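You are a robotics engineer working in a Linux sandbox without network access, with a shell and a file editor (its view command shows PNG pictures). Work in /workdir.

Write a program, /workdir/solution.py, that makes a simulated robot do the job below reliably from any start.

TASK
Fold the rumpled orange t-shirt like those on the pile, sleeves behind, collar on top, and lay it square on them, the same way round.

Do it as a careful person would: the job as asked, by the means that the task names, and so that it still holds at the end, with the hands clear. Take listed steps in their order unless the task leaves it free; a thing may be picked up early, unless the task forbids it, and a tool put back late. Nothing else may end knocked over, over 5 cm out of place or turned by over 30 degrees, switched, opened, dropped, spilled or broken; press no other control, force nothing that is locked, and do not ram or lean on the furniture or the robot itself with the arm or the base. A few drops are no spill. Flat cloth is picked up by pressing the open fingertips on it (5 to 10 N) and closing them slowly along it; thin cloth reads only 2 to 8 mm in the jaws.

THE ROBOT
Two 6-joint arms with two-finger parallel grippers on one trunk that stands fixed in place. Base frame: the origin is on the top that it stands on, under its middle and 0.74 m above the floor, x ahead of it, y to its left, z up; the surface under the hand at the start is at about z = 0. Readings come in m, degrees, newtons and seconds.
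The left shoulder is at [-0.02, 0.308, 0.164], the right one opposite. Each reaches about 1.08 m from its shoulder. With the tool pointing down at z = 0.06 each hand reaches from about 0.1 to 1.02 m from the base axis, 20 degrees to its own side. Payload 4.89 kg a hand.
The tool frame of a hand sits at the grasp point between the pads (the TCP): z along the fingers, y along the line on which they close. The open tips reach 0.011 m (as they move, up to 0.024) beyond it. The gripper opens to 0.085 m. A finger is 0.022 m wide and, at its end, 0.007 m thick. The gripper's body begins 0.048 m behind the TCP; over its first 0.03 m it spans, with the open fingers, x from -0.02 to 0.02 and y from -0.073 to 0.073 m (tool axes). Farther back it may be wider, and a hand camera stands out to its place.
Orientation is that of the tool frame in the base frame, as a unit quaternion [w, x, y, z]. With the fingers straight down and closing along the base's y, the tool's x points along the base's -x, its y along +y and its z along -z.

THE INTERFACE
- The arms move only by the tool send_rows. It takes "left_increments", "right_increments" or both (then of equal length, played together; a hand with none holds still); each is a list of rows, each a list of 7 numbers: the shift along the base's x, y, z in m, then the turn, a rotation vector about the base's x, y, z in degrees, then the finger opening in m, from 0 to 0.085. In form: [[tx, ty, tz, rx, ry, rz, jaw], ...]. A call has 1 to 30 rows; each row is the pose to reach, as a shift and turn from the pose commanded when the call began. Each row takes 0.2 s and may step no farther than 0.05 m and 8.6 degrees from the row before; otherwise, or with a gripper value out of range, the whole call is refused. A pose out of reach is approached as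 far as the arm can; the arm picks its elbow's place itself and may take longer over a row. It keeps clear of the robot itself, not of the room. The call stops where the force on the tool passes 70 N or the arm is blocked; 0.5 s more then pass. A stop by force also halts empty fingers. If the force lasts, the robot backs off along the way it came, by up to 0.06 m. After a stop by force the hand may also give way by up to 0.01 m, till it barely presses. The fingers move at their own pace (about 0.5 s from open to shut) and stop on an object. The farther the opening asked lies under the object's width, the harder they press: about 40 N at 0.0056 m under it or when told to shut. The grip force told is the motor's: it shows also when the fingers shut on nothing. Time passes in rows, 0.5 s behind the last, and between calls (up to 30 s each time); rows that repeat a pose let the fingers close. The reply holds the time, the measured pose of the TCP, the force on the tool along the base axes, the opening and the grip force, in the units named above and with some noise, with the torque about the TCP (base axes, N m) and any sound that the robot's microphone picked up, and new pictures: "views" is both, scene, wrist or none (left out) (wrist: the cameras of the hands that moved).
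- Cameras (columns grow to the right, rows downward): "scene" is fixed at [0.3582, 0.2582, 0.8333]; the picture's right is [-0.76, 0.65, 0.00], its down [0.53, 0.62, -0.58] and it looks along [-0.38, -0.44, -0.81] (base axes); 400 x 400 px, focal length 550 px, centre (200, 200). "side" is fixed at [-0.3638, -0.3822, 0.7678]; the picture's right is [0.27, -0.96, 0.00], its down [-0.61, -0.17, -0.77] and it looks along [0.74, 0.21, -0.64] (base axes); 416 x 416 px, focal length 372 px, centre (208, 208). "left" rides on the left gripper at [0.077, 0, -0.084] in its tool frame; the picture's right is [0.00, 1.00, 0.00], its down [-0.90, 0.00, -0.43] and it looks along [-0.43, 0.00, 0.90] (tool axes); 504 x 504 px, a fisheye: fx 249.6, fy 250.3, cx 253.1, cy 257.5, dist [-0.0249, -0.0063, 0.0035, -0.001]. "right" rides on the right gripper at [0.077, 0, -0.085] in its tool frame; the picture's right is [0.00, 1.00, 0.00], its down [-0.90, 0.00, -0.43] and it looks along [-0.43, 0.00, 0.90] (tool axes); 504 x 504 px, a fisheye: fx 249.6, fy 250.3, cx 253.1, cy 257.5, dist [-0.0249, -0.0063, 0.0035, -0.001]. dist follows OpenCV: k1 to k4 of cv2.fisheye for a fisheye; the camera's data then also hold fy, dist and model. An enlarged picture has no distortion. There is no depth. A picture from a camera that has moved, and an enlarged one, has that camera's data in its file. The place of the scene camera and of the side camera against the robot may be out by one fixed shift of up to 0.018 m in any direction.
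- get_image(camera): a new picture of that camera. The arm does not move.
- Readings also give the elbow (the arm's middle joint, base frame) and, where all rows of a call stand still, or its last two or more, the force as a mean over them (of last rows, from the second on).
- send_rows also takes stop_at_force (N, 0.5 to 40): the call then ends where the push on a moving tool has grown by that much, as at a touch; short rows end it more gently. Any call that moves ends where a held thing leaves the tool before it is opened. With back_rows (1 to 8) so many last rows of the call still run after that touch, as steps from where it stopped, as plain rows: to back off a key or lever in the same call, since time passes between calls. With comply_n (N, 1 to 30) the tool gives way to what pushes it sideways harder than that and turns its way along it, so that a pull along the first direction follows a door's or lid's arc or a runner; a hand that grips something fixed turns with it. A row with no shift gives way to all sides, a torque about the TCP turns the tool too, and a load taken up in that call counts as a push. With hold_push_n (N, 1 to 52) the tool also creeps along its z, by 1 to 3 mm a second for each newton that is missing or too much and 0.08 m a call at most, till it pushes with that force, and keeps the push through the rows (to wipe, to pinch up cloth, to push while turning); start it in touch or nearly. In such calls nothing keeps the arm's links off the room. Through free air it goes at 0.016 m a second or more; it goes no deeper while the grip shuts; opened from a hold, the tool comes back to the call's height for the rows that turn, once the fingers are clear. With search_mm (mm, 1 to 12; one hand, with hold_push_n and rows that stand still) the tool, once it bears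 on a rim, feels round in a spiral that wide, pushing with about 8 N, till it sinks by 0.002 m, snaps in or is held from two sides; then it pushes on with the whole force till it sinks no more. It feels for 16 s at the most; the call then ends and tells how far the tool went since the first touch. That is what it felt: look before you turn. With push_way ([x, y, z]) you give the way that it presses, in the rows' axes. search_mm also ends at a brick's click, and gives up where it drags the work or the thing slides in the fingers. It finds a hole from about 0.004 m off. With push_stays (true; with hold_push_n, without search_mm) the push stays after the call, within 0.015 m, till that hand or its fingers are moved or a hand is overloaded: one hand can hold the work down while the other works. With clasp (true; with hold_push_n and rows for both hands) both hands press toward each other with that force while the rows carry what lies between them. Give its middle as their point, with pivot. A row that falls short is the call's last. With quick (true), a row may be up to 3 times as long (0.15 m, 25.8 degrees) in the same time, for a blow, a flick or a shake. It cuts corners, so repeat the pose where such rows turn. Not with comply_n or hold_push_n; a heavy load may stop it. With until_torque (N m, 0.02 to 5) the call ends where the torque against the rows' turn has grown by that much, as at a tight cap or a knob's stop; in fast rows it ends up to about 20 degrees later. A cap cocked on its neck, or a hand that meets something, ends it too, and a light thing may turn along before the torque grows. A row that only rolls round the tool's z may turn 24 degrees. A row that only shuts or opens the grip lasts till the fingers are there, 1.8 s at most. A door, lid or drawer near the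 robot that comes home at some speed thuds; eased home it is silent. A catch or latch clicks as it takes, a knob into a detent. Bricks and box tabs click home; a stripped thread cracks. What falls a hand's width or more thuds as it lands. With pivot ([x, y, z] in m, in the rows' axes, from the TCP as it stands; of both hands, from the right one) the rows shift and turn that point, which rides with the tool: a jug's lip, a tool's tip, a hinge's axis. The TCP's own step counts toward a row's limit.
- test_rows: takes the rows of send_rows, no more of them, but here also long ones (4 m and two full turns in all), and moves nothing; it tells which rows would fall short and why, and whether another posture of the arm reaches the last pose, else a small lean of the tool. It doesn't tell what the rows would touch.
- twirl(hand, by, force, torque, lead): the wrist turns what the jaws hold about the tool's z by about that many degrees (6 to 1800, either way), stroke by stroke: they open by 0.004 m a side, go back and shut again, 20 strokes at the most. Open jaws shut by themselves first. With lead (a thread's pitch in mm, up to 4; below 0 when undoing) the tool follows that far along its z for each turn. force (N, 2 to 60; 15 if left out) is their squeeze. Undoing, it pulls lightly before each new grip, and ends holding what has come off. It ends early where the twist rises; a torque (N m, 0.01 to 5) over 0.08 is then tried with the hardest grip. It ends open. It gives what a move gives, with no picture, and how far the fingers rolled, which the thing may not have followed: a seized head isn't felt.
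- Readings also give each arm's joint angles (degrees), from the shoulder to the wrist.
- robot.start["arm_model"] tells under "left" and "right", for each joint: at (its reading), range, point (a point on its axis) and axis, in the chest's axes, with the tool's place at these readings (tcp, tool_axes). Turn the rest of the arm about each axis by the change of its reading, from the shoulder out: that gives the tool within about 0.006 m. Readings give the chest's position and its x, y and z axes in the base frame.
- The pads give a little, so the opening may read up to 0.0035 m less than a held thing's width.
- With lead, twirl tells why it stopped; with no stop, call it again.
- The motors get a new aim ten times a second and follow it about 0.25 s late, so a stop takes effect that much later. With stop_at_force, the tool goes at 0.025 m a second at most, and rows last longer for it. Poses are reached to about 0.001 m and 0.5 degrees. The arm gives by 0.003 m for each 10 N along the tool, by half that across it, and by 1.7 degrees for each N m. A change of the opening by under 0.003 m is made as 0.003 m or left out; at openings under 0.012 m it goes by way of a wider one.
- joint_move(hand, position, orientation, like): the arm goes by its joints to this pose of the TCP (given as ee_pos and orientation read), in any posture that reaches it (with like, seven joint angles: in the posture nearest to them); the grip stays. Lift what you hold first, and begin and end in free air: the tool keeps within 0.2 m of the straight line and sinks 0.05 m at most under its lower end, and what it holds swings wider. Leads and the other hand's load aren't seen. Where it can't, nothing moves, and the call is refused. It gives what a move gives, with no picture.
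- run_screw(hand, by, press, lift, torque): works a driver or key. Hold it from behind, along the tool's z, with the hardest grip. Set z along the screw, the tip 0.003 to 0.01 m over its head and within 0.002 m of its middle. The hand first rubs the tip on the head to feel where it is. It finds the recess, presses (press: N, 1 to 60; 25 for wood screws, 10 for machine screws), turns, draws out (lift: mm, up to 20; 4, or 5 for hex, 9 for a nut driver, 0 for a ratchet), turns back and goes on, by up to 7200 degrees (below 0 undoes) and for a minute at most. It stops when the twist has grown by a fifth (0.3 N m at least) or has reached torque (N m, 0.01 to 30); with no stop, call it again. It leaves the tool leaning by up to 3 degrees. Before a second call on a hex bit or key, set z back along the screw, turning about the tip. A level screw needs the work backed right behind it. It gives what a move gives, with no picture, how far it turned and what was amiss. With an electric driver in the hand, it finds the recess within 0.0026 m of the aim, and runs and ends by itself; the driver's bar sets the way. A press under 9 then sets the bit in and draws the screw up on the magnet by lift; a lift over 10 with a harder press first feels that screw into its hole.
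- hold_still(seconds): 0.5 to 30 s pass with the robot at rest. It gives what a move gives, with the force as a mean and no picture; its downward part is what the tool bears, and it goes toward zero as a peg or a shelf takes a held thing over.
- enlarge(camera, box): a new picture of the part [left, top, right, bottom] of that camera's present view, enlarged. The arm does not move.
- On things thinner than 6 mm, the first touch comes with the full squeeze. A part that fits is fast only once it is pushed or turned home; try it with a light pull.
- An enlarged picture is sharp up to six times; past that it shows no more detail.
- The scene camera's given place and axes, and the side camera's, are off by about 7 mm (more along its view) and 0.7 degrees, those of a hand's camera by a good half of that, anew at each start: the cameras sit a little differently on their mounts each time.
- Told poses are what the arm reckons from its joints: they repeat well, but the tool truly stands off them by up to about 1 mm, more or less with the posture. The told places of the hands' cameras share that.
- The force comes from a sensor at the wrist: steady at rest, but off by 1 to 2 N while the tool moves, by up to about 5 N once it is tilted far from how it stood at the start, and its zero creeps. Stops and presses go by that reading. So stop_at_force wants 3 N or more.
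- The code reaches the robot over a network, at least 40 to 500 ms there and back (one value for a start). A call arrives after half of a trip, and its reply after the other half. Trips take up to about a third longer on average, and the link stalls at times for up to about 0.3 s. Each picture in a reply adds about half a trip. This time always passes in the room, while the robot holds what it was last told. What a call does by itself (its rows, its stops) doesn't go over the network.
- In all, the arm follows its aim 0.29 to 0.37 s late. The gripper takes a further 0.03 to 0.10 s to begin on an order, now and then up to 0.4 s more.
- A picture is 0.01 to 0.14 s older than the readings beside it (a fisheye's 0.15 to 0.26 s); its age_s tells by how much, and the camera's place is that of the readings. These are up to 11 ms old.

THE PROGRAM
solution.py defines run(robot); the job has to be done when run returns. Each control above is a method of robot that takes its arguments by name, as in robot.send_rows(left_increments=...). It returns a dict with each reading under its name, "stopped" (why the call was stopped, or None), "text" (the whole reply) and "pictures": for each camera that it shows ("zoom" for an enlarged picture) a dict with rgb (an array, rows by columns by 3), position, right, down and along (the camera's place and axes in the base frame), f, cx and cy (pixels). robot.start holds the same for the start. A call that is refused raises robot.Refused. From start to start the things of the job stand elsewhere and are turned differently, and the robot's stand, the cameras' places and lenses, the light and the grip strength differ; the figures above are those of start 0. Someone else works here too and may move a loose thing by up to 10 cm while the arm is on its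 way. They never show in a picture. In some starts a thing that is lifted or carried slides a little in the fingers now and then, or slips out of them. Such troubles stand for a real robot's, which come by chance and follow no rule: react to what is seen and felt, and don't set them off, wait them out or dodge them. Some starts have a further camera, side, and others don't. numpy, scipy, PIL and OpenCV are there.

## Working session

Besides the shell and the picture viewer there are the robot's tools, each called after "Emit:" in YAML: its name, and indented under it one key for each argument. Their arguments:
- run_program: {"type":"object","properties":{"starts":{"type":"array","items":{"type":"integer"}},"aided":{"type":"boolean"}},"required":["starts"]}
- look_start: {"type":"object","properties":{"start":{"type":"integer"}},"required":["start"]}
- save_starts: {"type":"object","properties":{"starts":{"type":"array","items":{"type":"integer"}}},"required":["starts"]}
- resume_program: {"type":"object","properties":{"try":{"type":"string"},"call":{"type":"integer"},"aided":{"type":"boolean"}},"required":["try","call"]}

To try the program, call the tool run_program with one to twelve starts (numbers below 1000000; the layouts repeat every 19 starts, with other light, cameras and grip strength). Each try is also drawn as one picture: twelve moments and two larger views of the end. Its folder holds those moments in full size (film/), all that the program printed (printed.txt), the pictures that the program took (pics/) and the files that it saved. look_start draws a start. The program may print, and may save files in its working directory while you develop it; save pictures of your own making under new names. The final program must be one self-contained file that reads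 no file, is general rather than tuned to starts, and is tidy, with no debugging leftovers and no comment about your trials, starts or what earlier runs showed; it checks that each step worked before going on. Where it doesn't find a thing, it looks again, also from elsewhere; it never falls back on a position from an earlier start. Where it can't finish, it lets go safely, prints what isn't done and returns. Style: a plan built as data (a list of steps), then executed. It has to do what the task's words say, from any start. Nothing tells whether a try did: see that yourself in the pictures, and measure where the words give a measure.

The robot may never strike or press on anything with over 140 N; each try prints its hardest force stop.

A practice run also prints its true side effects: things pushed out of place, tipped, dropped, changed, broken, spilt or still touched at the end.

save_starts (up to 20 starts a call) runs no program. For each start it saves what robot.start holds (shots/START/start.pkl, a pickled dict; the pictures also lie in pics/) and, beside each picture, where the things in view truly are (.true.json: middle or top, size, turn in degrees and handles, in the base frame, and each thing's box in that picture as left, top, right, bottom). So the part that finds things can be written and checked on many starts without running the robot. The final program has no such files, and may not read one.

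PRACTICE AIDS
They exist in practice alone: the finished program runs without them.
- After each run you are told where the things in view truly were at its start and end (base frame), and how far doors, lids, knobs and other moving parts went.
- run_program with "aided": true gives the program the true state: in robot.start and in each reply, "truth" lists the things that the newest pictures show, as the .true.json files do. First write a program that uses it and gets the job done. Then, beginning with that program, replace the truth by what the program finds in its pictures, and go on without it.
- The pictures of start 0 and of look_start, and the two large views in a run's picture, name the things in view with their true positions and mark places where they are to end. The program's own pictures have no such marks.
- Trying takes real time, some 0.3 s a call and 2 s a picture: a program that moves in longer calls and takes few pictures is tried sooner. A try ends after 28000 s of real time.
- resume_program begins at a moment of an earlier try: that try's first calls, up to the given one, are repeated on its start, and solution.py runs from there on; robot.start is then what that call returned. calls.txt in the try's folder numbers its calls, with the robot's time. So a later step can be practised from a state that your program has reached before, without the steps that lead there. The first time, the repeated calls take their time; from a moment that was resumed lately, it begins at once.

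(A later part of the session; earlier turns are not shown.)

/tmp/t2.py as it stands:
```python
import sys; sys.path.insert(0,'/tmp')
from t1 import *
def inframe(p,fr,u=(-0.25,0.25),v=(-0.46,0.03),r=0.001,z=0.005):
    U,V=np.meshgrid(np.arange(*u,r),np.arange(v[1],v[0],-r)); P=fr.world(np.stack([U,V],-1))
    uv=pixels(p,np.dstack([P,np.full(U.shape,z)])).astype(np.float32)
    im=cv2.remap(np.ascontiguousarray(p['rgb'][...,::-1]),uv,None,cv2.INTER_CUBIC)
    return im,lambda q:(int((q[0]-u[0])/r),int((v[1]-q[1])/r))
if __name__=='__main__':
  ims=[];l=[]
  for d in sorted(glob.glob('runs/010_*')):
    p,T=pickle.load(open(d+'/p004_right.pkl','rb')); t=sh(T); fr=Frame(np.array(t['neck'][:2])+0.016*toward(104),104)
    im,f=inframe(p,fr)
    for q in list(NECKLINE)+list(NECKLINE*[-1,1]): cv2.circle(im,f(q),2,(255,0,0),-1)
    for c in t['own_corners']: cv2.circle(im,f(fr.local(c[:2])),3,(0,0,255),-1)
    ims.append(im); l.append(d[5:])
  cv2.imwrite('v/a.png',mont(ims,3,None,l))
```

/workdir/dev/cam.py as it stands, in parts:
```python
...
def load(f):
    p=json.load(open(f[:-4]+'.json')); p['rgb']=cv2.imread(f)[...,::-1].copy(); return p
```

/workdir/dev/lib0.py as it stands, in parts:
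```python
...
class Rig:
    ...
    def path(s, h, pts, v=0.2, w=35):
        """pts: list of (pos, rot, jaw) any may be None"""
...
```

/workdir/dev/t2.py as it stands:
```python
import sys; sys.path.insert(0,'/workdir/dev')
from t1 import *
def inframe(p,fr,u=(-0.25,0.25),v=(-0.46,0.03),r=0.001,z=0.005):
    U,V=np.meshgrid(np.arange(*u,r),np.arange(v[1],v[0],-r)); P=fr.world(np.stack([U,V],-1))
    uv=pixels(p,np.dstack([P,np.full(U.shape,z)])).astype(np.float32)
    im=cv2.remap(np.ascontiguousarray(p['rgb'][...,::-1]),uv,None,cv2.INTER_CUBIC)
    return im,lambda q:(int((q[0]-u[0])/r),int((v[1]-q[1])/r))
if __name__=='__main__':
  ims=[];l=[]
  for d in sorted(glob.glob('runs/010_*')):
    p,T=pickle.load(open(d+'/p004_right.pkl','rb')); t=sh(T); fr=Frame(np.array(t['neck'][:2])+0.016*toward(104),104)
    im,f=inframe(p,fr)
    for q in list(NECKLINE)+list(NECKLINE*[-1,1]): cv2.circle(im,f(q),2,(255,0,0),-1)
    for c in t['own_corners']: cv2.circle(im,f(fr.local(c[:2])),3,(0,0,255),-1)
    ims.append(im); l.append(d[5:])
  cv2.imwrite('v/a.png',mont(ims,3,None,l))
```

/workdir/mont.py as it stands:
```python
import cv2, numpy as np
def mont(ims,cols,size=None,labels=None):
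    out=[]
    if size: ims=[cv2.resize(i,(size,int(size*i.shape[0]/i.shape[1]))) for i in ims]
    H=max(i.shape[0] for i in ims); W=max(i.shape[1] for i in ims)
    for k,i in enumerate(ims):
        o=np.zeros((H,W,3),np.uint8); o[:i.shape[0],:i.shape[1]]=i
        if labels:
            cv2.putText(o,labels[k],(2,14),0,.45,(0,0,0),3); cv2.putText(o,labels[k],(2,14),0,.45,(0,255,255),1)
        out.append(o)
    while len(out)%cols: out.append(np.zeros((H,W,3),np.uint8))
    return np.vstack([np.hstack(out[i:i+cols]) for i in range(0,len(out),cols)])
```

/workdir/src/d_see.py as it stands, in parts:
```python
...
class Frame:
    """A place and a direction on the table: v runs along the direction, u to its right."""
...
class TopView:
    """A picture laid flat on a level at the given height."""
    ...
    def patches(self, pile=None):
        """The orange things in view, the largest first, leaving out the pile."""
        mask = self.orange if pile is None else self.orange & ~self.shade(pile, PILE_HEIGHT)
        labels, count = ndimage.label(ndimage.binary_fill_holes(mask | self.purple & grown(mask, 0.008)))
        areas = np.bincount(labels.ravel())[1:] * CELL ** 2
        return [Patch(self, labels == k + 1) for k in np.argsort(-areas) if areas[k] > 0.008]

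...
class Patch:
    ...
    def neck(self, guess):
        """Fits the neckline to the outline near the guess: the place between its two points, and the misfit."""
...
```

```bash
cd /workdir && ls; ls runs 2>/dev/null | tail -30; cat fin.py show.py pv.py; cat /tmp/f.py /tmp/all.sh /tmp/fr.py dev/fake2.py
```

```text
dev
fin.py
grid.py
last.sh
mk.sh
mont.py
pics
pv.py
runs
shots
show.py
solution.py
src
start0
states
v
010_start7
011_start0
011_start13
011_start16
011_start2
011_start3
011_start7
012_start20
012_start23
012_start24
012_start25
012_start27
012_start28
012_start29
012_start30
012_start31
012_start33
012_start34
012_start36
013_start38
013_start41
013_start47
013_start49
013_start51
013_start54
014_start51
015_start51
016_start51
017_start51
018_start51
"""fin.py RUN[,RUN] [picture index from end] [starts]: the stacked shirt in the true top shirt's frame, with that shirt's outline"""
import sys; sys.path.insert(0,'/workdir/dev')
from t2 import *
ims=[];l=[]; back=int(sys.argv[2]) if len(sys.argv)>2 else 1; only=sys.argv[3].split(',') if len(sys.argv)>3 else None
ds=[d for r in sys.argv[1].split(',') for d in sorted(glob.glob(f'runs/{r}_*')) if not only or d.split('start')[1] in only]
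r=0.0006 if len(ds)<7 else 0.0008
for d in ds:
    p,T=pickle.load(open(sorted(glob.glob(d+'/p*right.pkl'))[-back],'rb')); P=[t for t in T or [] if 'folded' in t['name']]
    if P: t=max(P,key=lambda t:t['centre'][2]); fr=Frame(np.array(t['centre'][:2]),t['yaw']+90)
    else:
        q=min(TopView(p,0.082).patches(),key=lambda q:np.linalg.norm(q.middle-p['position'][:2])); fr=q.slab(0)[0]
    im,f=inframe(p,fr,(-0.14,0.14),(-0.15,0.15),r,0.082)
    if P:
        cv2.rectangle(im,f((-0.0945,0.1145)),f((0.0945,-0.1145)),(255,255,255),1); t=sh(T)
        for c in t['own_corners']+[t['neck']]: cv2.circle(im,f(fr.local(c[:2])),3,(255,0,0),-1)
        print(d,len(P),'neck',fr.local(t['neck'][:2]),t['neck'][2],'corners',fr.local(np.array(t['own_corners'])[:,:2]).ravel(),{k:v for k,v in t.items() if k not in('own_corners','neck','name','box')})
    ims.append(im); l.append(d[5:])
cv2.imwrite('v/a.png',mont(ims,min(len(ims),3 if len(ds)<7 else 4),None,l))
"""show.py RUN [starts]: the pictures after the survey, each centred on the shirt; -> v/a.png"""
import sys; sys.path.insert(0,'/workdir/dev')
from t1 import *
from t2 import inframe
run=sys.argv[1]; lo,hi=(int(a) for a in sys.argv[2].split(':')); rows=[]; R=float(sys.argv[3]) if len(sys.argv)>3 else 0.0024
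only=sys.argv[4].split(',') if len(sys.argv)>4 else None
for d in sorted(sum((glob.glob(f'runs/{r}_*') for r in run.split(',')),[])):
    if only and d.split('start')[1] not in only: continue
    fs=[f for f in sorted(glob.glob(d+'/p*.pkl'))]
    import re
    L=open(d+'/log.txt').read(); m=re.search(r'SURVEYED (\d+)',L); n0=int(m.group(1)) if m else [k for k,f in enumerate(fs) if 'left' in f][1]
    row=[]
    for f in fs[n0:][lo:hi]:
        p,T=pickle.load(open(f,'rb')); P=TopView(p,0.005).patches(); high=p['position'][2]<0.41
        c=min((q.middle for q in P),key=lambda m:np.linalg.norm(m-p['position'][:2])) if P else np.array(p['position'][:2])
        if high: c=np.array(p['position'][:2])
        k=0.65 if high else 1
        im,_=inframe(p,Frame(c,103 if not high else 0),(-0.25*k,0.25*k),(-0.27*k,0.27*k),R*k,0.07 if high else 0.005); row.append((im,d.split('start')[1]+' '+os.path.basename(f)[1:4]))
    rows.append(row)
n=max(map(len,rows)); ims=[];l=[]
for r in rows:
    r=r+[(np.zeros((9,9,3),np.uint8),'')]*(n-len(r)); ims+=[a for a,b in r]; l+=[b for a,b in r]
cv2.imwrite('v/a.png',mont(ims,n if n>2 else 3*n,None,l))
"""pv.py RUN N [cols] [size]: the last N pictures of a run"""
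import glob,cv2,sys
from mont import mont
fs=sum((sorted(glob.glob(d+'/pics/*.png'))[-int(sys.argv[2]):] for r in sys.argv[1].split(',') for d in sorted(glob.glob(f'runs/{r}*'))),[])
cv2.imwrite('v/a.png',mont([cv2.imread(f) for f in fs],int(sys.argv[3]) if len(sys.argv)>3 else 4,int(sys.argv[4]) if len(sys.argv)>4 else 450,[f[5:8]+f[14:17]+f.split('/')[-1][:-4] for f in fs]))
import sys,os; sys.path[:0]=['/workdir','/workdir/dev']
os.makedirs('/tmp/fk',exist_ok=True); os.chdir('/tmp/fk')
import solution as S, fake2, traceback
init=S.Job.__init__
for n in map(int,sys.argv[1:]):
    open('log.txt','w').close(); F=fake2.Fake2(n)
    def i2(s,r): init(s,r); F.job=s
    S.Job.__init__=i2
    try: S.trial(S.Spy(F),fake=True)
    except Exception: S.print(traceback.format_exc())
    print('==',n,'t=%.0f'%F.now['t']); print(open('log.txt').read().replace('F[0.0, 0.0, 0.0] ','').replace(' g0.0','').replace('   ! \n',''))
cd /workdir; (python3 /tmp/f.py 0 1 2 3 4 5 6 7 8 > /tmp/o1 & python3 /tmp/f.py 9 10 11 12 13 14 15 16 17 18 >/tmp/o2; wait); cat /tmp/o1 /tmp/o2 | grep '^==\|clearance\|Error\|Setback\|Refused' | cut -c1-130
"""fr.py trydir state picture: dry run of a resumed experiment; every picture is the given one"""
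import sys,os,pickle; sys.path[:0]=['/workdir','/workdir/dev']
d,state,pic=sys.argv[1:4]; d='/workdir/runs/'+d
os.makedirs('/tmp/fk',exist_ok=True); os.chdir('/tmp/fk')
import solution as S, fake, traceback
open('log.txt','w').close(); F=fake.Fake(int(d.split('start')[1])%19); F.start['t']=pickle.load(open(d+f'/state_{state}.pkl','rb'))[0]
P=pickle.load(open(d+'/'+pic,'rb'))[0]
F.get_image=lambda camera: dict(F.now,pictures={camera:P})
try: S.trial(S.Spy(F),fake=True)
except Exception: S.print(traceback.format_exc())
print(open('log.txt').read().replace('F[0.0, 0.0, 0.0] ','').replace(' g0.0','').replace('   ! \n',''))
"""kinematic fake with drawn pictures: the cloth jumps to the ideal state after each release"""
import numpy as np, cv2, sys
import fake, solution as S
from cam import ray
from scipy.spatial.transform import Rotation as Rot
class Fake2(fake.Fake):
    def __init__(s,n):
        super().__init__(n); T=s.start['truth']; s.stage=0; s.closed=set()
        sh=[t for t in T if t['name']=='orange t-shirt'][0]; s.heap=S.Frame(np.array(sh['centre'][:2]),S.heading(np.subtract(sh['neck'],sh['centre']))-187)
        P=[t for t in T if 'folded' in t['name']]; t=max(P,key=lambda t:t['centre'][2]) if P else dict(centre=[0.15,-0.68,0],yaw=-90)
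        K={0:(.121,-.683,-106),1:(.153,-.624,-79),2:(.146,-.652,-75),3:(.17,-.738,-104),4:(.109,-.682,-88),5:(.098,-.648,-105),6:(.121,-.662,-83),7:(.063,-.622,-89),8:(.169,-.613,-80),9:(.116,-.72,-80),10:(.081,-.676,-69),11:(.076,-.643,-70),12:(.074,-.666,-83),13:(.159,-.631,-98),14:(.143,-.638,-86),15:(.194,-.648,-69),16:(.226,-.602,-71),17:(.157,-.645,-91)}
        if n in K: t=dict(centre=K[n],yaw=K[n][2])
        s.pile=S.Frame(np.array(t['centre'][:2]),t['yaw']+90); s.W=0.65 if n in (2,6,8,13,15,16,17) else 0.6; s.edge=0.015 if n in (3,9) else s.W-0.535; s.job=None
    def send_rows(s,views='none',**kw):
        r=super().send_rows(views,**kw)
        c={h for h in S.HANDS if r[h+'_width']<0.005}
        if s.closed and not c: s.stage+=1
        s.closed=c; return r
    def shape(s):
        if s.stage==0 and not s.closed: return s.heap.world([(-.11,.085),(-.01,.1),(.1,.03),(.11,-.04),(.03,-.11),(-.04,-.1)]),False
        if s.stage==0: return np.array([(s.W-.07,-.37),(.27,-.36),(.17,-.17),(.27,-.13),(.33,-.15)]),False
        F=S.Frame(s.job.neck_place,S.AXIS); neck=[(-u,v) for u,v in S.NECKLINE[::-1]]+[tuple(p) for p in S.NECKLINE]
        if s.stage==1: return S.Frame(np.array([s.W-.32,-.045]),S.AXIS).world([(-.24,0),(.24,0),(.16,-.08),(.152,-.27),(-.152,-.27),(-.16,-.08)]),False
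        full=np.array([(.145,-.047),(.19,-.09),(.205,-.13),(.19,-.18),(.163,-.175),(.148,-.43)]); cut=np.array([(.09,-.025),(.09,-.43)])
        if s.stage<5: return F.world(neck+list(full if s.stage==2 else cut)+list(((full if s.stage<4 else cut)*[-1,1])[::-1])),False
        if s.stage==5: return F.world(neck+[(.09,-.025),(.09,-.22),(-.09,-.22),(-.09,-.025)]),False
        return None,False
    def get_image(s,camera):
        p=dict(s.start['pictures'][camera]); w,x,y,z=s.now[camera+'_orientation']; R=Rot.from_quat([x,y,z,w])
        p.update(position=s.now[camera+'_ee_pos']+R.apply([.077,0,-.085]),right=R.apply([0,1,0]),down=R.apply([-.903,0,-.43]),along=R.apply([-.43,0,.903]))
        uv=np.stack(np.meshgrid(np.arange(504.),np.arange(504.)),-1); d=ray(p,uv); X=p['position']+d*(-p['position'][2]/np.minimum(d[...,2],-1e-3))[...,None]
        im=np.zeros((504,504,3),np.uint8); im[:]=(140,165,145); im[X[...,0]>s.W]=(170,165,150)
        im[(abs(X[...,0]-s.W+.32)<.06)&(X[...,1]>s.edge)]=30; im[(abs(X[...,0]-s.W+.1)<.1)&(X[...,1]>s.edge+.1)]=190
        def poly(P,z,c):
            P=np.vstack([np.linspace(a,b,12) for a,b in zip(P,np.roll(P,-1,0))]); q=S.pixels(p,np.c_[P,np.full(len(P),z)])
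            if abs(q).max()<3000: cv2.fillPoly(im,[(q*16).astype(np.int32)],c,cv2.LINE_AA,4)
        P,_=s.shape()
        if P is not None: poly(P,0.005,(205,125,45))
        if s.job.home is not None: s.pile=s.job.pile
        poly(s.pile.world([(-.086,-.107),(.086,-.107),(.086,.107),(-.086,.107)]),0.062,(205,125,45)); poly(s.pile.world([(-.04,-.06),(.04,-.06),(.04,-.05),(-.04,-.05)]),0.062,(150,60,170))
        p['rgb']=im; return dict(s.now,pictures={camera:p})
```

View /workdir/start0/pics/000_scene.png

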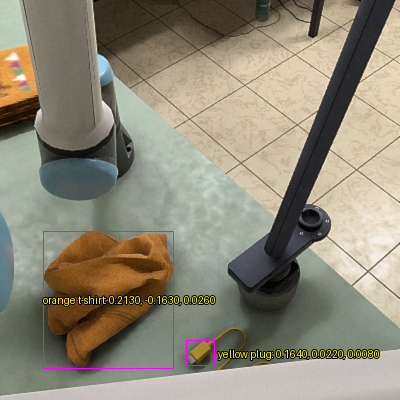

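```bash
cd /workdir && python3 show.py 013 1:8 0.0022 && cp v/a.png v/b.png && python3 pv.py 014,015,016,017,018 1 5 380
```

```text
(no output)
```

View /workdir/v/b.png

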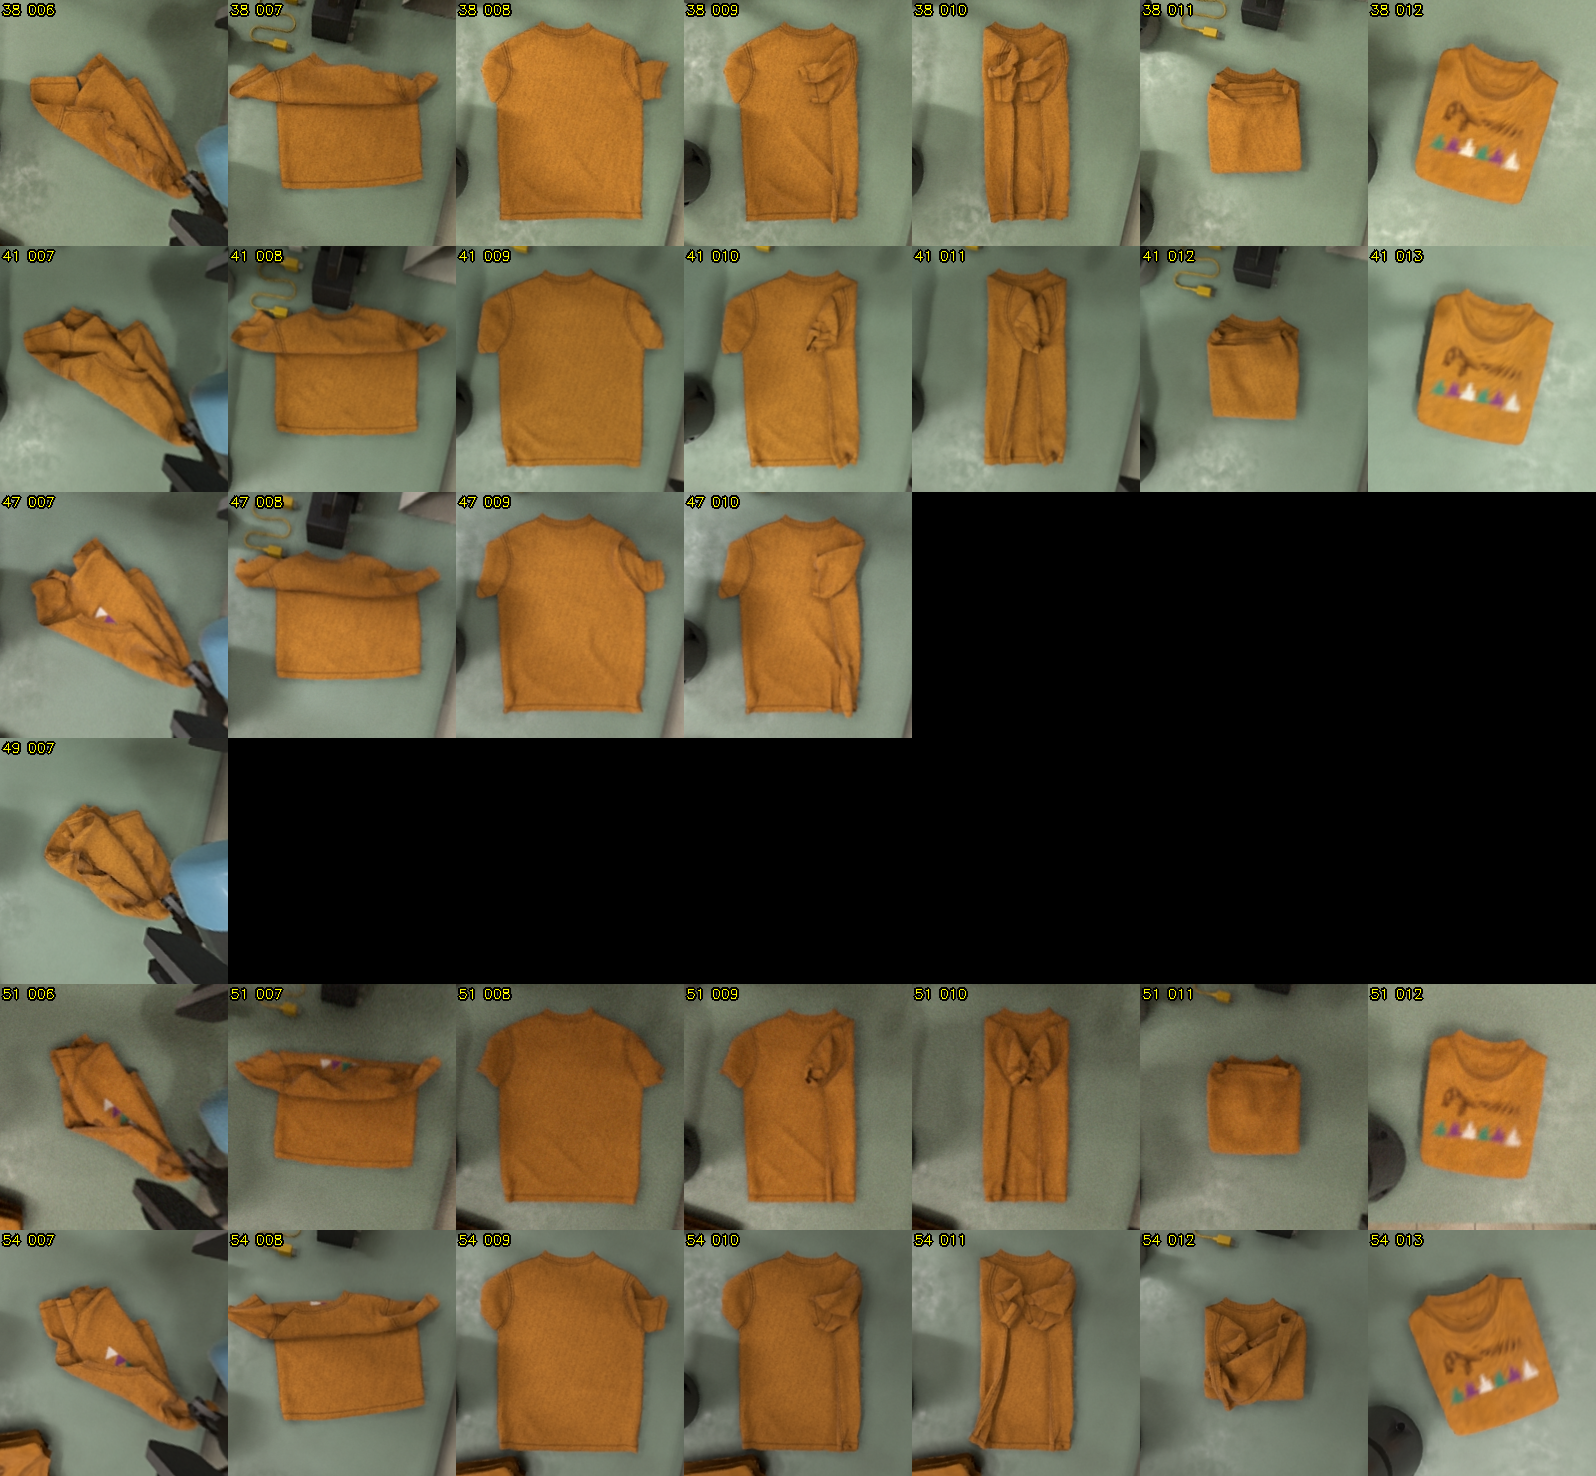

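View /workdir/v/a.png

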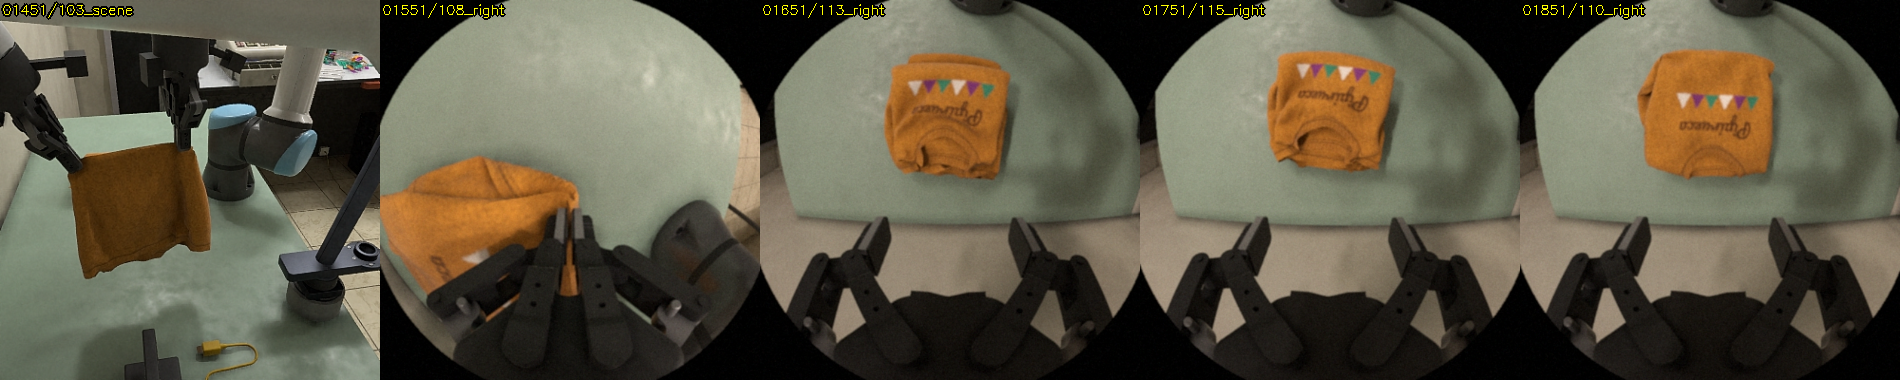

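```bash
cd /workdir && cat runs/013_start51/log.txt | cut -c1-200 | head -100; ls runs/013_start51; tail -5 runs/013_start51/printed.txt
```

```text
#1 t=2.5 real=2 cpu=0.2 n=7 L [0.45, -0.04, 0.323] F[0.5, -0.2, 0.4] w0.0851 g0.1 R [0.216, -0.66, 0.302] F[0.6, 0.6, 0.2] w0.0851 g0.1 
#2 pic 1 left
#3 t=4.3 real=1 cpu=0.1 n=1 R [0.218, -0.66, 0.302] F[0.4, 0.2, 0.0] w0.0851 g0.1 
#4 pic 2 right ([0.159, -0.631, 0.052], -98.0) ([0.169, -0.64, 0.031], -97.0) ([0.163, -0.636, 0.01], -100.0)
#5 t=6.7 real=2 cpu=0.1 n=3 R [0.23, -0.631, 0.382] F[0.0, 0.4, -0.5] w0.0851 g0.0 
#6 pic 3 right
#7 t=12.8 real=5 cpu=0.1 n=21 R [0.081, -0.657, 0.383] F[0.6, 0.2, 0.1] w0.0851 g0.1 
#8 pic 4 right
Room(wall=0.6430000000000007, boxes={'clutter': (array([0.313, 0.402]), 0, array([0.06, 0.3 , 0.08])), 'tall clutter': (array([0.573, 0.506]), 0, array([0.07, 0.3 , 0.24])), 'pile': (array([ 0.1535265
#9 t=18.9 real=5 cpu=0.1 n=21 L [0.297, -0.14, 0.372] F[0.5, 0.3, 0.3] w0.0851 g0.0 R [0.424, -0.76, 0.242] F[-0.1, 0.2, -0.3] w0.0851 g0.0 
#10 pic 5 left
#11 t=22.5 real=12 cpu=0.2 n=9 L [0.333, -0.014, 0.031] F[0.2, 0.7, 1.2] w0.04 g0.0 
#12 t=24.3 real=21 cpu=0.0 n=3 L [0.333, -0.014, 0.027] F[1.1, -0.3, 1.4] w0.04 g0.2 
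#13 t=26.4 real=27 cpu=0.0 n=1 L [0.334, -0.015, 0.028] F[0.6, -0.2, 2.7] w0.0059 g24.4 
#14 t=33.6 real=93 cpu=0.1 n=28 L [0.566, -0.366, 0.07] F[0.2, 0.1, 0.0] w0.0056 g38.9 
#15 t=37.2 real=44 cpu=0.0 n=12 R [0.276, -0.24, 0.373] F[0.4, 0.3, 0.1] w0.0851 g0.1 
#16 pic 6 right
#17 t=40.9 real=35 cpu=0.2 n=9 R [0.248, -0.204, 0.03] F[0.9, 0.5, 0.2] w0.0403 g0.1 
#18 t=42.6 real=19 cpu=0.0 n=3 R [0.248, -0.204, 0.025] F[1.1, 0.0, 0.3] w0.0403 g0.6 
#19 t=44.0 real=14 cpu=0.0 n=1 R [0.248, -0.204, 0.026] F[0.0, 0.3, 1.5] w0.0029 g38.8 
#20 t=47.2 real=37 cpu=0.1 n=10 L [0.582, -0.267, 0.379] F[-0.9, -0.7, 0.1] w0.0056 g38.9 R [0.216, -0.373, 0.38] F[2.2, -0.5, 0.0] w0.0029 g38.6 
#21 t=50.4 real=36 cpu=0.0 n=1 R [0.174, -0.385, 0.38] F[4.3, -0.1, 0.1] w0.0029 g38.6 stopped in row 1 (right hand): the force on the tool changed by as muc
#22 t=53.8 real=33 cpu=0.1 n=12 L [0.536, 0.001, 0.038] F[-0.8, -0.1, 0.4] w0.0052 g38.8 R [0.115, -0.097, 0.037] F[2.2, 0.1, -0.4] w0.0029 g39.2 
#23 t=55.7 real=17 cpu=0.0 n=1 L [0.536, 0.001, 0.038] F[0.3, 0.2, -0.2] w0.04 g0.1 R [0.114, -0.096, 0.037] F[0.9, -0.1, -0.4] w0.0396 g0.0 
#24 t=57.0 real=9 cpu=0.0 n=2 L [0.535, 0.001, 0.108] F[1.0, 0.3, -0.5] w0.04 g0.0 R [0.114, -0.097, 0.107] F[1.1, -0.2, -0.7] w0.0396 g0.0 
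#25 t=60.6 real=7 cpu=0.1 n=12 L [0.382, 0.12, 0.323] F[-0.1, -0.5, -0.5] w0.0851 g0.0 R [0.421, -0.26, 0.373] F[-0.2, 0.5, -0.3] w0.0851 g0.0 
#26 pic 7 right
hem True
#27 t=65.6 real=6 cpu=0.6 n=14 L [0.54, -0.2, 0.03] F[0.5, 0.2, 0.5] w0.04 g0.0 R [0.275, -0.246, 0.03] F[0.8, 0.5, 0.1] w0.04 g0.0 
#28 t=67.2 real=10 cpu=0.0 n=3 L [0.54, -0.2, 0.026] F[1.1, -0.1, 2.6] w0.04 g0.3 R [0.275, -0.246, 0.025] F[0.3, -0.4, 0.9] w0.04 g0.6 
#29 t=73.2 real=41 cpu=0.0 n=1 L [0.54, -0.2, 0.027] F[-0.4, -1.6, 5.3] w0.0036 g38.6 R [0.275, -0.246, 0.027] F[2.2, 0.8, 2.5] w0.004 g12.5 
#30 t=80.2 real=48 cpu=0.1 n=28 L [0.52, -0.401, 0.032] F[-0.3, 0.1, 0.3] w0.0036 g39.0 R [0.27, -0.463, 0.033] F[1.0, 0.6, 0.6] w0.004 g12.4 
#31 t=81.6 real=10 cpu=0.0 n=1 L [0.52, -0.401, 0.032] F[0.3, 0.0, 0.3] w0.0403 g0.0 R [0.271, -0.464, 0.034] F[0.5, 0.0, 0.5] w0.04 g0.0 
#32 t=83.0 real=8 cpu=0.0 n=2 L [0.52, -0.398, 0.102] F[0.0, -0.7, 0.6] w0.0403 g0.0 R [0.27, -0.464, 0.103] F[0.7, 0.4, -0.3] w0.04 g0.0 
#33 t=87.0 real=4 cpu=0.1 n=14 L [0.383, 0.121, 0.323] F[1.2, 0.0, 0.2] w0.0848 g0.1 R [0.42, -0.259, 0.372] F[0.3, 0.8, -0.4] w0.0848 g0.1 
#34 pic 8 right
flat True Slab(origin=array([ 0.30251262, -0.02352492]), turn=np.float64(103.49382642745967), size=array([0.322     , 0.42802691])) [-0.1549651   0.15543941]
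MARK flat call 34
#35 t=91.8 real=7 cpu=0.4 n=14 L [0.533, -0.116, 0.031] F[1.1, 0.6, 0.7] w0.0301 g0.2 R [0.539, -0.398, 0.031] F[0.9, 0.1, -0.9] w0.0295 g0.0 
#36 t=93.4 real=12 cpu=0.0 n=3 L [0.533, -0.117, 0.028] F[0.7, 0.5, 5.0] w0.0301 g0.6 R [0.54, -0.398, 0.027] F[0.4, 1.0, 5.1] w0.0295 g0.5 
#37 t=94.8 real=11 cpu=0.0 n=1 L [0.532, -0.117, 0.029] F[-0.2, 0.8, 5.6] w0.0023 g38.9 R [0.54, -0.398, 0.027] F[-0.4, 0.5, 5.9] w0.0029 g38.5 
#38 t=97.8 real=24 cpu=0.0 n=9 L [0.322, -0.162, 0.04] F[0.2, -0.4, 0.3] w0.0023 g38.6 R [0.447, -0.424, 0.034] F[0.3, 1.9, -1.7] w0.0029 g38.8 
#39 t=99.3 real=10 cpu=0.0 n=1 L [0.322, -0.162, 0.042] F[-0.2, 0.3, 0.9] w0.0304 g0.0 R [0.447, -0.424, 0.034] F[0.0, 1.7, -1.9] w0.0295 g0.1 
#40 t=101.2 real=17 cpu=0.0 n=3 L [0.295, -0.165, 0.113] F[1.4, 0.4, 0.5] w0.0304 g0.0 R [0.418, -0.431, 0.104] F[-0.1, 1.6, -2.7] w0.0301 g0.1 
#41 t=104.6 real=4 cpu=0.1 n=12 L [0.384, 0.12, 0.322] F[0.8, 0.1, -0.7] w0.0851 g0.1 R [0.42, -0.26, 0.373] F[-0.4, 0.3, -0.5] w0.0851 g0.1 
#42 pic 9 right
   reaches [0.094, 0.094, 0.095, 0.096, 0.095, 0.094, 0.094, 0.094, 0.093, 0.093, 0.094, 0.093] length 0.426
far True
MARK far call 42
#43 t=109.6 real=12 cpu=0.4 n=15 L [0.146, -0.201, 0.03] F[0.2, 0.8, 3.9] w0.0301 g0.5 R [0.271, -0.466, 0.028] F[1.0, 0.3, -0.9] w0.0304 g0.0 
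#44 t=111.2 real=12 cpu=0.0 n=3 L [0.146, -0.201, 0.03] F[0.3, 1.1, 5.3] w0.0301 g0.3 R [0.271, -0.466, 0.027] F[0.8, 1.8, 7.3] w0.0308 g0.1 
#45 t=117.3 real=55 cpu=0.0 n=1 L [0.146, -0.201, 0.03] F[1.7, 0.4, 5.5] w0.0036 g11.6 R [0.272, -0.466, 0.028] F[2.7, -0.9, 7.8] w0.0023 g39.0 
#46 t=120.4 real=30 cpu=0.0 n=10 L [0.346, -0.155, 0.039] F[1.3, 0.6, -0.1] w0.0032 g9.9 R [0.352, -0.436, 0.031] F[1.8, -1.3, 1.0] w0.0023 g38.8 
#47 t=121.8 real=14 cpu=0.0 n=1 L [0.346, -0.156, 0.039] F[0.8, 1.0, 0.5] w0.0304 g0.1 R [0.351, -0.437, 0.032] F[1.1, -1.1, 2.9] w0.0304 g0.1 
#48 t=123.6 real=12 cpu=0.0 n=3 L [0.373, -0.148, 0.111] F[0.8, 0.4, -0.5] w0.0304 g0.0 R [0.377, -0.429, 0.103] F[1.0, -0.9, 0.4] w0.0304 g0.2 
#49 t=127.4 real=4 cpu=0.1 n=13 L [0.383, 0.12, 0.322] F[-0.3, 0.0, -0.6] w0.0848 g0.0 R [0.421, -0.26, 0.372] F[0.4, -0.2, -0.2] w0.0851 g0.1 
#50 pic 10 right
   reaches [0.099, 0.1, 0.1, 0.1, 0.099, 0.097, 0.096, 0.095, 0.094, 0.095, 0.095, 0.094, 0.086, 0.087, 0.089, 0.09, 0.091, 0.09, 0.091, 0.091, 0.091, 0.091, 0.093, 0.093] length 0.428
near True
MARK near call 50
#51 t=133.6 real=8 cpu=0.4 n=20 L [0.479, -0.415, 0.033] F[0.0, 0.2, -0.2] w0.0364 g0.1 R [0.32, -0.454, 0.034] F[0.2, -0.5, 0.3] w0.0364 g0.0 
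#52 t=135.1 real=9 cpu=0.0 n=3 L [0.479, -0.415, 0.028] F[0.1, 0.0, 4.3] w0.0367 g0.7 R [0.32, -0.454, 0.028] F[-0.1, 0.3, 1.1] w0.0367 g0.0 
#53 t=136.5 real=9 cpu=0.0 n=1 L [0.479, -0.415, 0.029] F[0.5, 0.3, 6.7] w0.0032 g39.3 R [0.319, -0.454, 0.029] F[1.4, 0.5, 1.3] w0.0032 g39.0 
#54 t=140.6 real=36 cpu=0.1 n=15 L [0.393, -0.047, 0.042] F[0.2, 0.4, 1.0] w0.0032 g38.3 R [0.241, -0.083, 0.046] F[-1.1, 1.3, 2.4] w0.0032 g38.7 
#55 t=142.2 real=11 cpu=0.0 n=1 L [0.393, -0.047, 0.042] F[-0.1, 0.7, 1.1] w0.036 g0.1 R [0.241, -0.083, 0.047] F[-1.7, 0.8, 2.4] w0.036 g0.0 
#56 t=143.8 real=9 cpu=0.0 n=3 L [0.387, -0.025, 0.114] F[-0.3, -0.4, 0.0] w0.036 g0.1 R [0.235, -0.061, 0.119] F[-1.2, 1.0, 1.3] w0.036 g0.1 
#57 t=150.3 real=7 cpu=0.1 n=27 L [0.383, 0.12, 0.322] F[0.5, 0.6, 0.8] w0.0848 g0.0 R [0.408, -0.139, 0.373] F[0.3, -0.1, -0.2] w0.0848 g0.1 
#58 pic 11 right
   packet Slab(origin=array([ 0.3380417, -0.1510878]), turn=np.float64(102.99134635930889), size=array([0.20568426, 0.21182489])) 0.9560916417134082
packet True
MARK packet call 58
#59 t=152.3 real=1 cpu=0.1 n=1 L [0.383, 0.12, 0.322] F[1.1, 0.3, 0.2] w0.0848 g0.1 
#60 t=155.9 real=3 cpu=0.0 n=12 R [0.23, -0.631, 0.303] F[0.3, 0.1, 0.0] w0.0848 g0.1 
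#61 pic 12 right ([0.159, -0.631, 0.052], -98.0) ([0.169, -0.64, 0.031], -97.0) ([0.163, -0.636, 0.01], -100.0)
#62 t=162.6 real=9 cpu=0.2 n=25 R [0.21, -0.643, 0.136] F[0.4, 0.4, -1.2] w0.0547 g0.1 
#63 t=169.7 real=10 cpu=0.1 n=30 R [0.354, -0.606, 0.137] F[0.9, -0.6, -1.2] w0.0547 g0.0 
#64 t=173.5 real=4 cpu=0.0 n=14 R [0.437, -0.47, 0.302] F[0.1, 0.1, -0.6] w0.0851 g0.1 
#65 pic 13 right ([0.372, -0.486, 0.052], -96.0) ([0.382, -0.492, 0.031], -95.0) ([0.367, -0.488, 0.01], -96.0)
Slab(origin=array([ 0.15551682, -0.6300171 ]), turn=np.float64(-8.0), size=array([0.1718506 , 0.20257828])) Slab(origin=array([ 0.36761302, -0.48448862]), turn=np.float64(-6.0), size=array([0.17202741
MARK fetched call 65
#66 t=180.6 real=11 cpu=0.4 n=25 L [0.405, -0.056, 0.038] F[1.0, 0.6, 0.2] w0.0504 g0.1 R [0.239, -0.09, 0.039] F[0.3, -0.2, 1.0] w0.05 g0.2 
#67 t=182.2 real=14 cpu=0.0 n=3 L [0.405, -0.056, 0.032] F[1.4, 0.8, 0.5] w0.0504 g0.1 R [0.239, -0.09, 0.035] F[0.5, 0.4, 0.1] w0.05 g0.4 
#68 t=184.7 real=35 cpu=0.0 n=1 L [0.405, -0.056, 0.033] F[0.8, 1.3, 0.6] w0.0043 g38.7 R [0.239, -0.09, 0.035] F[0.4, -0.4, 1.1] w0.004 g39.0 
#69 t=192.0 real=80 cpu=0.2 n=30 L [0.43, -0.404, 0.146] F[0.1, 0.2, 0.1] w0.0043 g39.2 R [0.418, -0.572, 0.146] F[-0.3, -0.1, -0.3] w0.004 g38.9 
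#70 t=193.4 real=15 cpu=0.0 n=2 L [0.445, -0.406, 0.11] F[0.4, 0.4, -0.3] w0.0043 g38.5 R [0.433, -0.574, 0.11] F[-0.2, -0.1, 0.6] w0.004 g38.5 
#71 t=195.1 real=13 cpu=0.0 n=1 L [0.445, -0.406, 0.11] F[0.4, 0.4, -0.2] w0.0403 g0.1 R [0.433, -0.574, 0.11] F[0.1, -0.3, -0.1] w0.04 g0.1 
#72 t=196.7 real=11 cpu=0.0 n=3 L [0.465, -0.405, 0.179] F[0.7, -0.1, 0.1] w0.0403 g0.0 R [0.453, -0.576, 0.181] F[-0.1, 0.4, -0.4] w0.04 g0.0 
#73 t=200.8 real=7 cpu=0.1 n=14 L [0.383, 0.121, 0.323] F[0.3, 0.1, -0.3] w0.0851 g0.1 R [0.444, -0.485, 0.302] F[0.2, -0.5, 0.0] w0.0851 g0.1 
#74 pic 14 right ([0.372, -0.486, 0.052], -96.0) ([0.382, -0.492, 0.031], -95.0) ([0.367, -0.488, 0.01], -96.0)
#75 t=208.2 real=30 cpu=0.1 n=28 R [0.371, -0.524, 0.137] F[-0.4, 0.1, 0.9] w0.0547 g0.0 
#76 t=215.3 real=38 cpu=0.0 n=30 R [0.303, -0.649, 0.093] F[0.2, -0.9, -0.2] w0.0547 g0.0 
#77 t=216.6 real=4 cpu=0.0 n=1 R [0.303, -0.65, 0.137] F[0.4, -0.6, -0.7] w0.0547 g0.0 
#78 t=218.6 real=2 cpu=0.0 n=5 R [0.233, -0.629, 0.303] F[0.3, 0.0, -0.6] w0.0851 g0.0 
#79 pic 15 right ([0.158, -0.626, 0.052], -97.0) ([0.168, -0.632, 0.031], -96.0) ([0.166, -0.63, 0.01], -96.0)
calls.txt
film
film.png
log.txt
p001_left.pkl
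p002_right.pkl
p003_right.pkl
p004_right.pkl
p005_left.pkl
p006_right.pkl
p007_right.pkl
p008_right.pkl
p009_right.pkl
p010_right.pkl
p011_right.pkl
p012_right.pkl
p013_right.pkl
p014_right.pkl
p015_right.pkl
pics
printed.txt
solution.py
state_fetched.pkl
```

```bash
cd /workdir && cat dev/t2.py && cat > /tmp/sl.py <<'E'
import sys; sys.path.insert(0,'/workdir/dev')
from t2 import *
ims=[];l=[]
for d,ns in (('013_start38',(8,9,10)),('013_start41',(9,10,11)),('013_start51',(8,9,10)),('013_start54',(9,10,11))):
    for n in ns:
        p,T=pickle.load(open(f'runs/{d}/p{n:03d}_right.pkl','rb'))
        if n==ns[0]:
            P=TopView(p,0.005).patches()[0]; nk,_=P.neck(Frame(P.middle,103)); fr=Frame(nk,103)
        im,f=inframe(p,fr,(-0.25,0.25),(-0.24,0.02),0.0009,0.005); ims.append(im); l.append(d+' %d'%n)
cv2.imwrite('v/a.png',mont(ims,3,None,l))
E
python3 /tmp/sl.py
```

```text
import sys; sys.path.insert(0,'/workdir/dev')
from t1 import *
def inframe(p,fr,u=(-0.25,0.25),v=(-0.46,0.03),r=0.001,z=0.005):
    U,V=np.meshgrid(np.arange(*u,r),np.arange(v[1],v[0],-r)); P=fr.world(np.stack([U,V],-1))
    uv=pixels(p,np.dstack([P,np.full(U.shape,z)])).astype(np.float32)
    im=cv2.remap(np.ascontiguousarray(p['rgb'][...,::-1]),uv,None,cv2.INTER_CUBIC)
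    return im,lambda q:(int((q[0]-u[0])/r),int((v[1]-q[1])/r))
if __name__=='__main__':
  ims=[];l=[]
  for d in sorted(glob.glob('runs/010_*')):
    p,T=pickle.load(open(d+'/p004_right.pkl','rb')); t=sh(T); fr=Frame(np.array(t['neck'][:2])+0.016*toward(104),104)
    im,f=inframe(p,fr)
    for q in list(NECKLINE)+list(NECKLINE*[-1,1]): cv2.circle(im,f(q),2,(255,0,0),-1)
    for c in t['own_corners']: cv2.circle(im,f(fr.local(c[:2])),3,(0,0,255),-1)
    ims.append(im); l.append(d[5:])
  cv2.imwrite('v/a.png',mont(ims,3,None,l))
```

View /workdir/v/a.png

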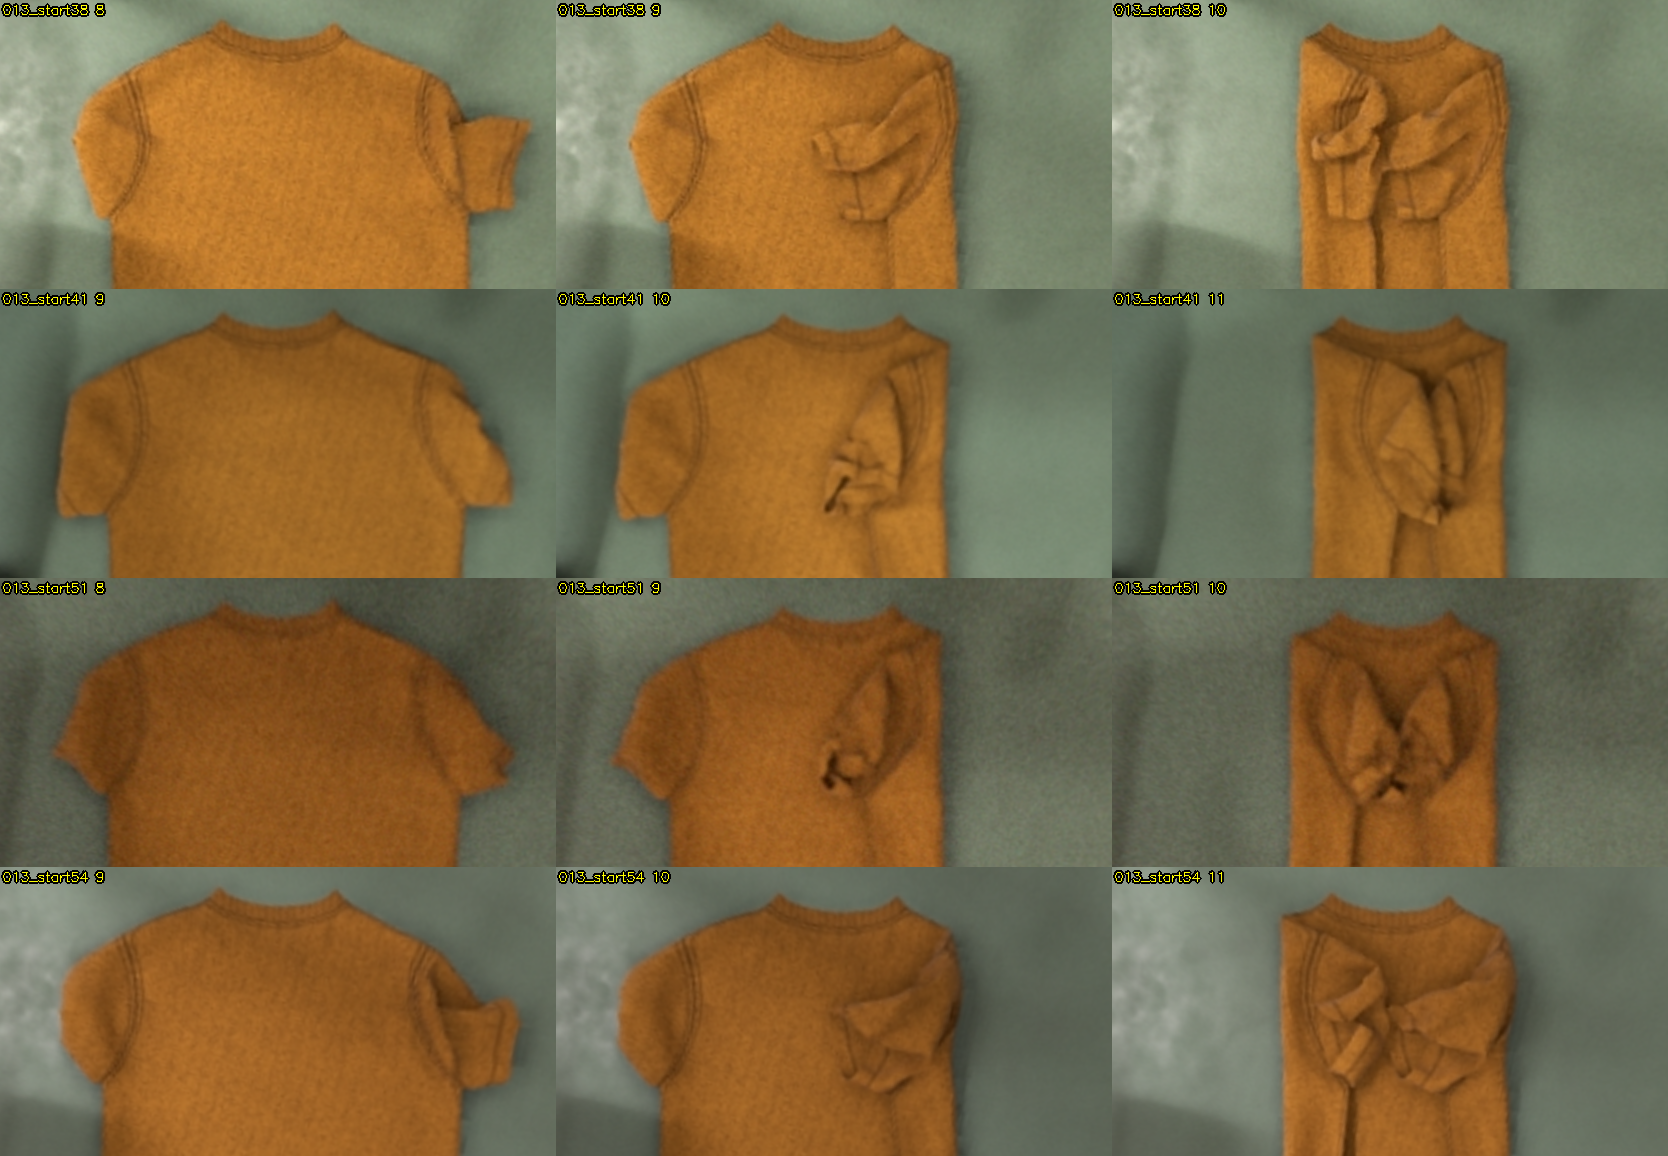

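```bash
cd /workdir && python3 fin.py 018 && cp v/a.png v/b.png && python3 pv.py 018 8 4 440; tail -12 runs/018_start51/log.txt | cut -c1-200
```

```text
runs/018_start51 3 neck [-0.022  0.114] 0.064 corners [-0.085  0.06   0.1    0.049  0.022  0.039 -0.018  0.029] {'centre': [0.366, -0.483, 0.074], 'corners': [[0.272, -0.58, 0.07], [0.467, -0.603, 0.063], [0.478, -0.379, 0.066], [0.266, -0.389, 0.067]], 'top_z': 0.094, 'lies_open': 0.35}
#2 pic 1 right
   packet Slab(origin=array([ 0.33786362, -0.15018518]), turn=np.float64(102.99382642745967), size=array([0.20612603, 0.21127107])) 0.9577374834941976
#3 t=183.7 real=10 cpu=0.5 n=25 L [0.438, -0.227, 0.041] F[0.7, 0.9, 0.9] w0.0403 g0.1 R [0.285, -0.26, 0.041] F[0.7, 0.0, 0.5] w0.0396 g0.0 
#4 t=185.7 real=19 cpu=0.0 n=5 L [0.438, -0.227, 0.034] F[0.8, 0.6, 1.2] w0.0403 g0.5 R [0.286, -0.259, 0.036] F[0.6, -0.3, 0.1] w0.0396 g0.0 
#5 t=187.1 real=14 cpu=0.0 n=1 L [0.439, -0.227, 0.034] F[1.2, 0.5, 2.5] w0.0032 g38.6 R [0.286, -0.259, 0.036] F[1.0, -0.4, 1.1] w0.002 g39.0 
#6 t=190.0 real=23 cpu=0.1 n=9 L [0.392, -0.039, 0.329] F[0.5, 0.4, -1.6] w0.0032 g38.6 R [0.243, -0.075, 0.331] F[0.8, -0.1, -1.1] w0.002 g39.0 
#10 t=199.1 real=56 cpu=0.3 n=30 L [0.306, -0.399, 0.113] F[1.8, 1.3, 0.6] w0.0023 g39.1 R [0.279, -0.55, 0.116] F[0.8, 0.1, 0.2] w0.002 g38.5 
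#11 t=200.6 real=18 cpu=0.0 n=1 L [0.294, -0.397, 0.1] F[1.7, 1.1, 0.6] w0.0023 g38.9 R [0.268, -0.549, 0.104] F[1.3, -0.6, 0.8] w0.002 g38.9 
#14 t=203.2 real=18 cpu=0.0 n=1 L [0.294, -0.397, 0.1] F[0.4, 1.7, 1.4] w0.0245 g0.1 R [0.268, -0.549, 0.104] F[0.5, -0.3, 0.3] w0.0248 g0.0 
#15 t=204.7 real=12 cpu=0.0 n=2 L [0.284, -0.396, 0.171] F[0.8, 0.9, -0.7] w0.0245 g0.0 R [0.259, -0.545, 0.175] F[-0.3, 0.0, 0.2] w0.0252 g0.0 
#16 t=209.0 real=4 cpu=0.2 n=15 L [0.382, 0.12, 0.323] F[0.1, 0.6, -0.4] w0.0851 g0.1 R [0.445, -0.484, 0.302] F[-0.1, -0.1, -0.6] w0.0851 g0.1 
#17 pic 2 right ([0.372, -0.486, 0.052], -96.0) ([0.382, -0.492, 0.031], -95.0) ([0.367, -0.488, 0.01], -96.0)
```

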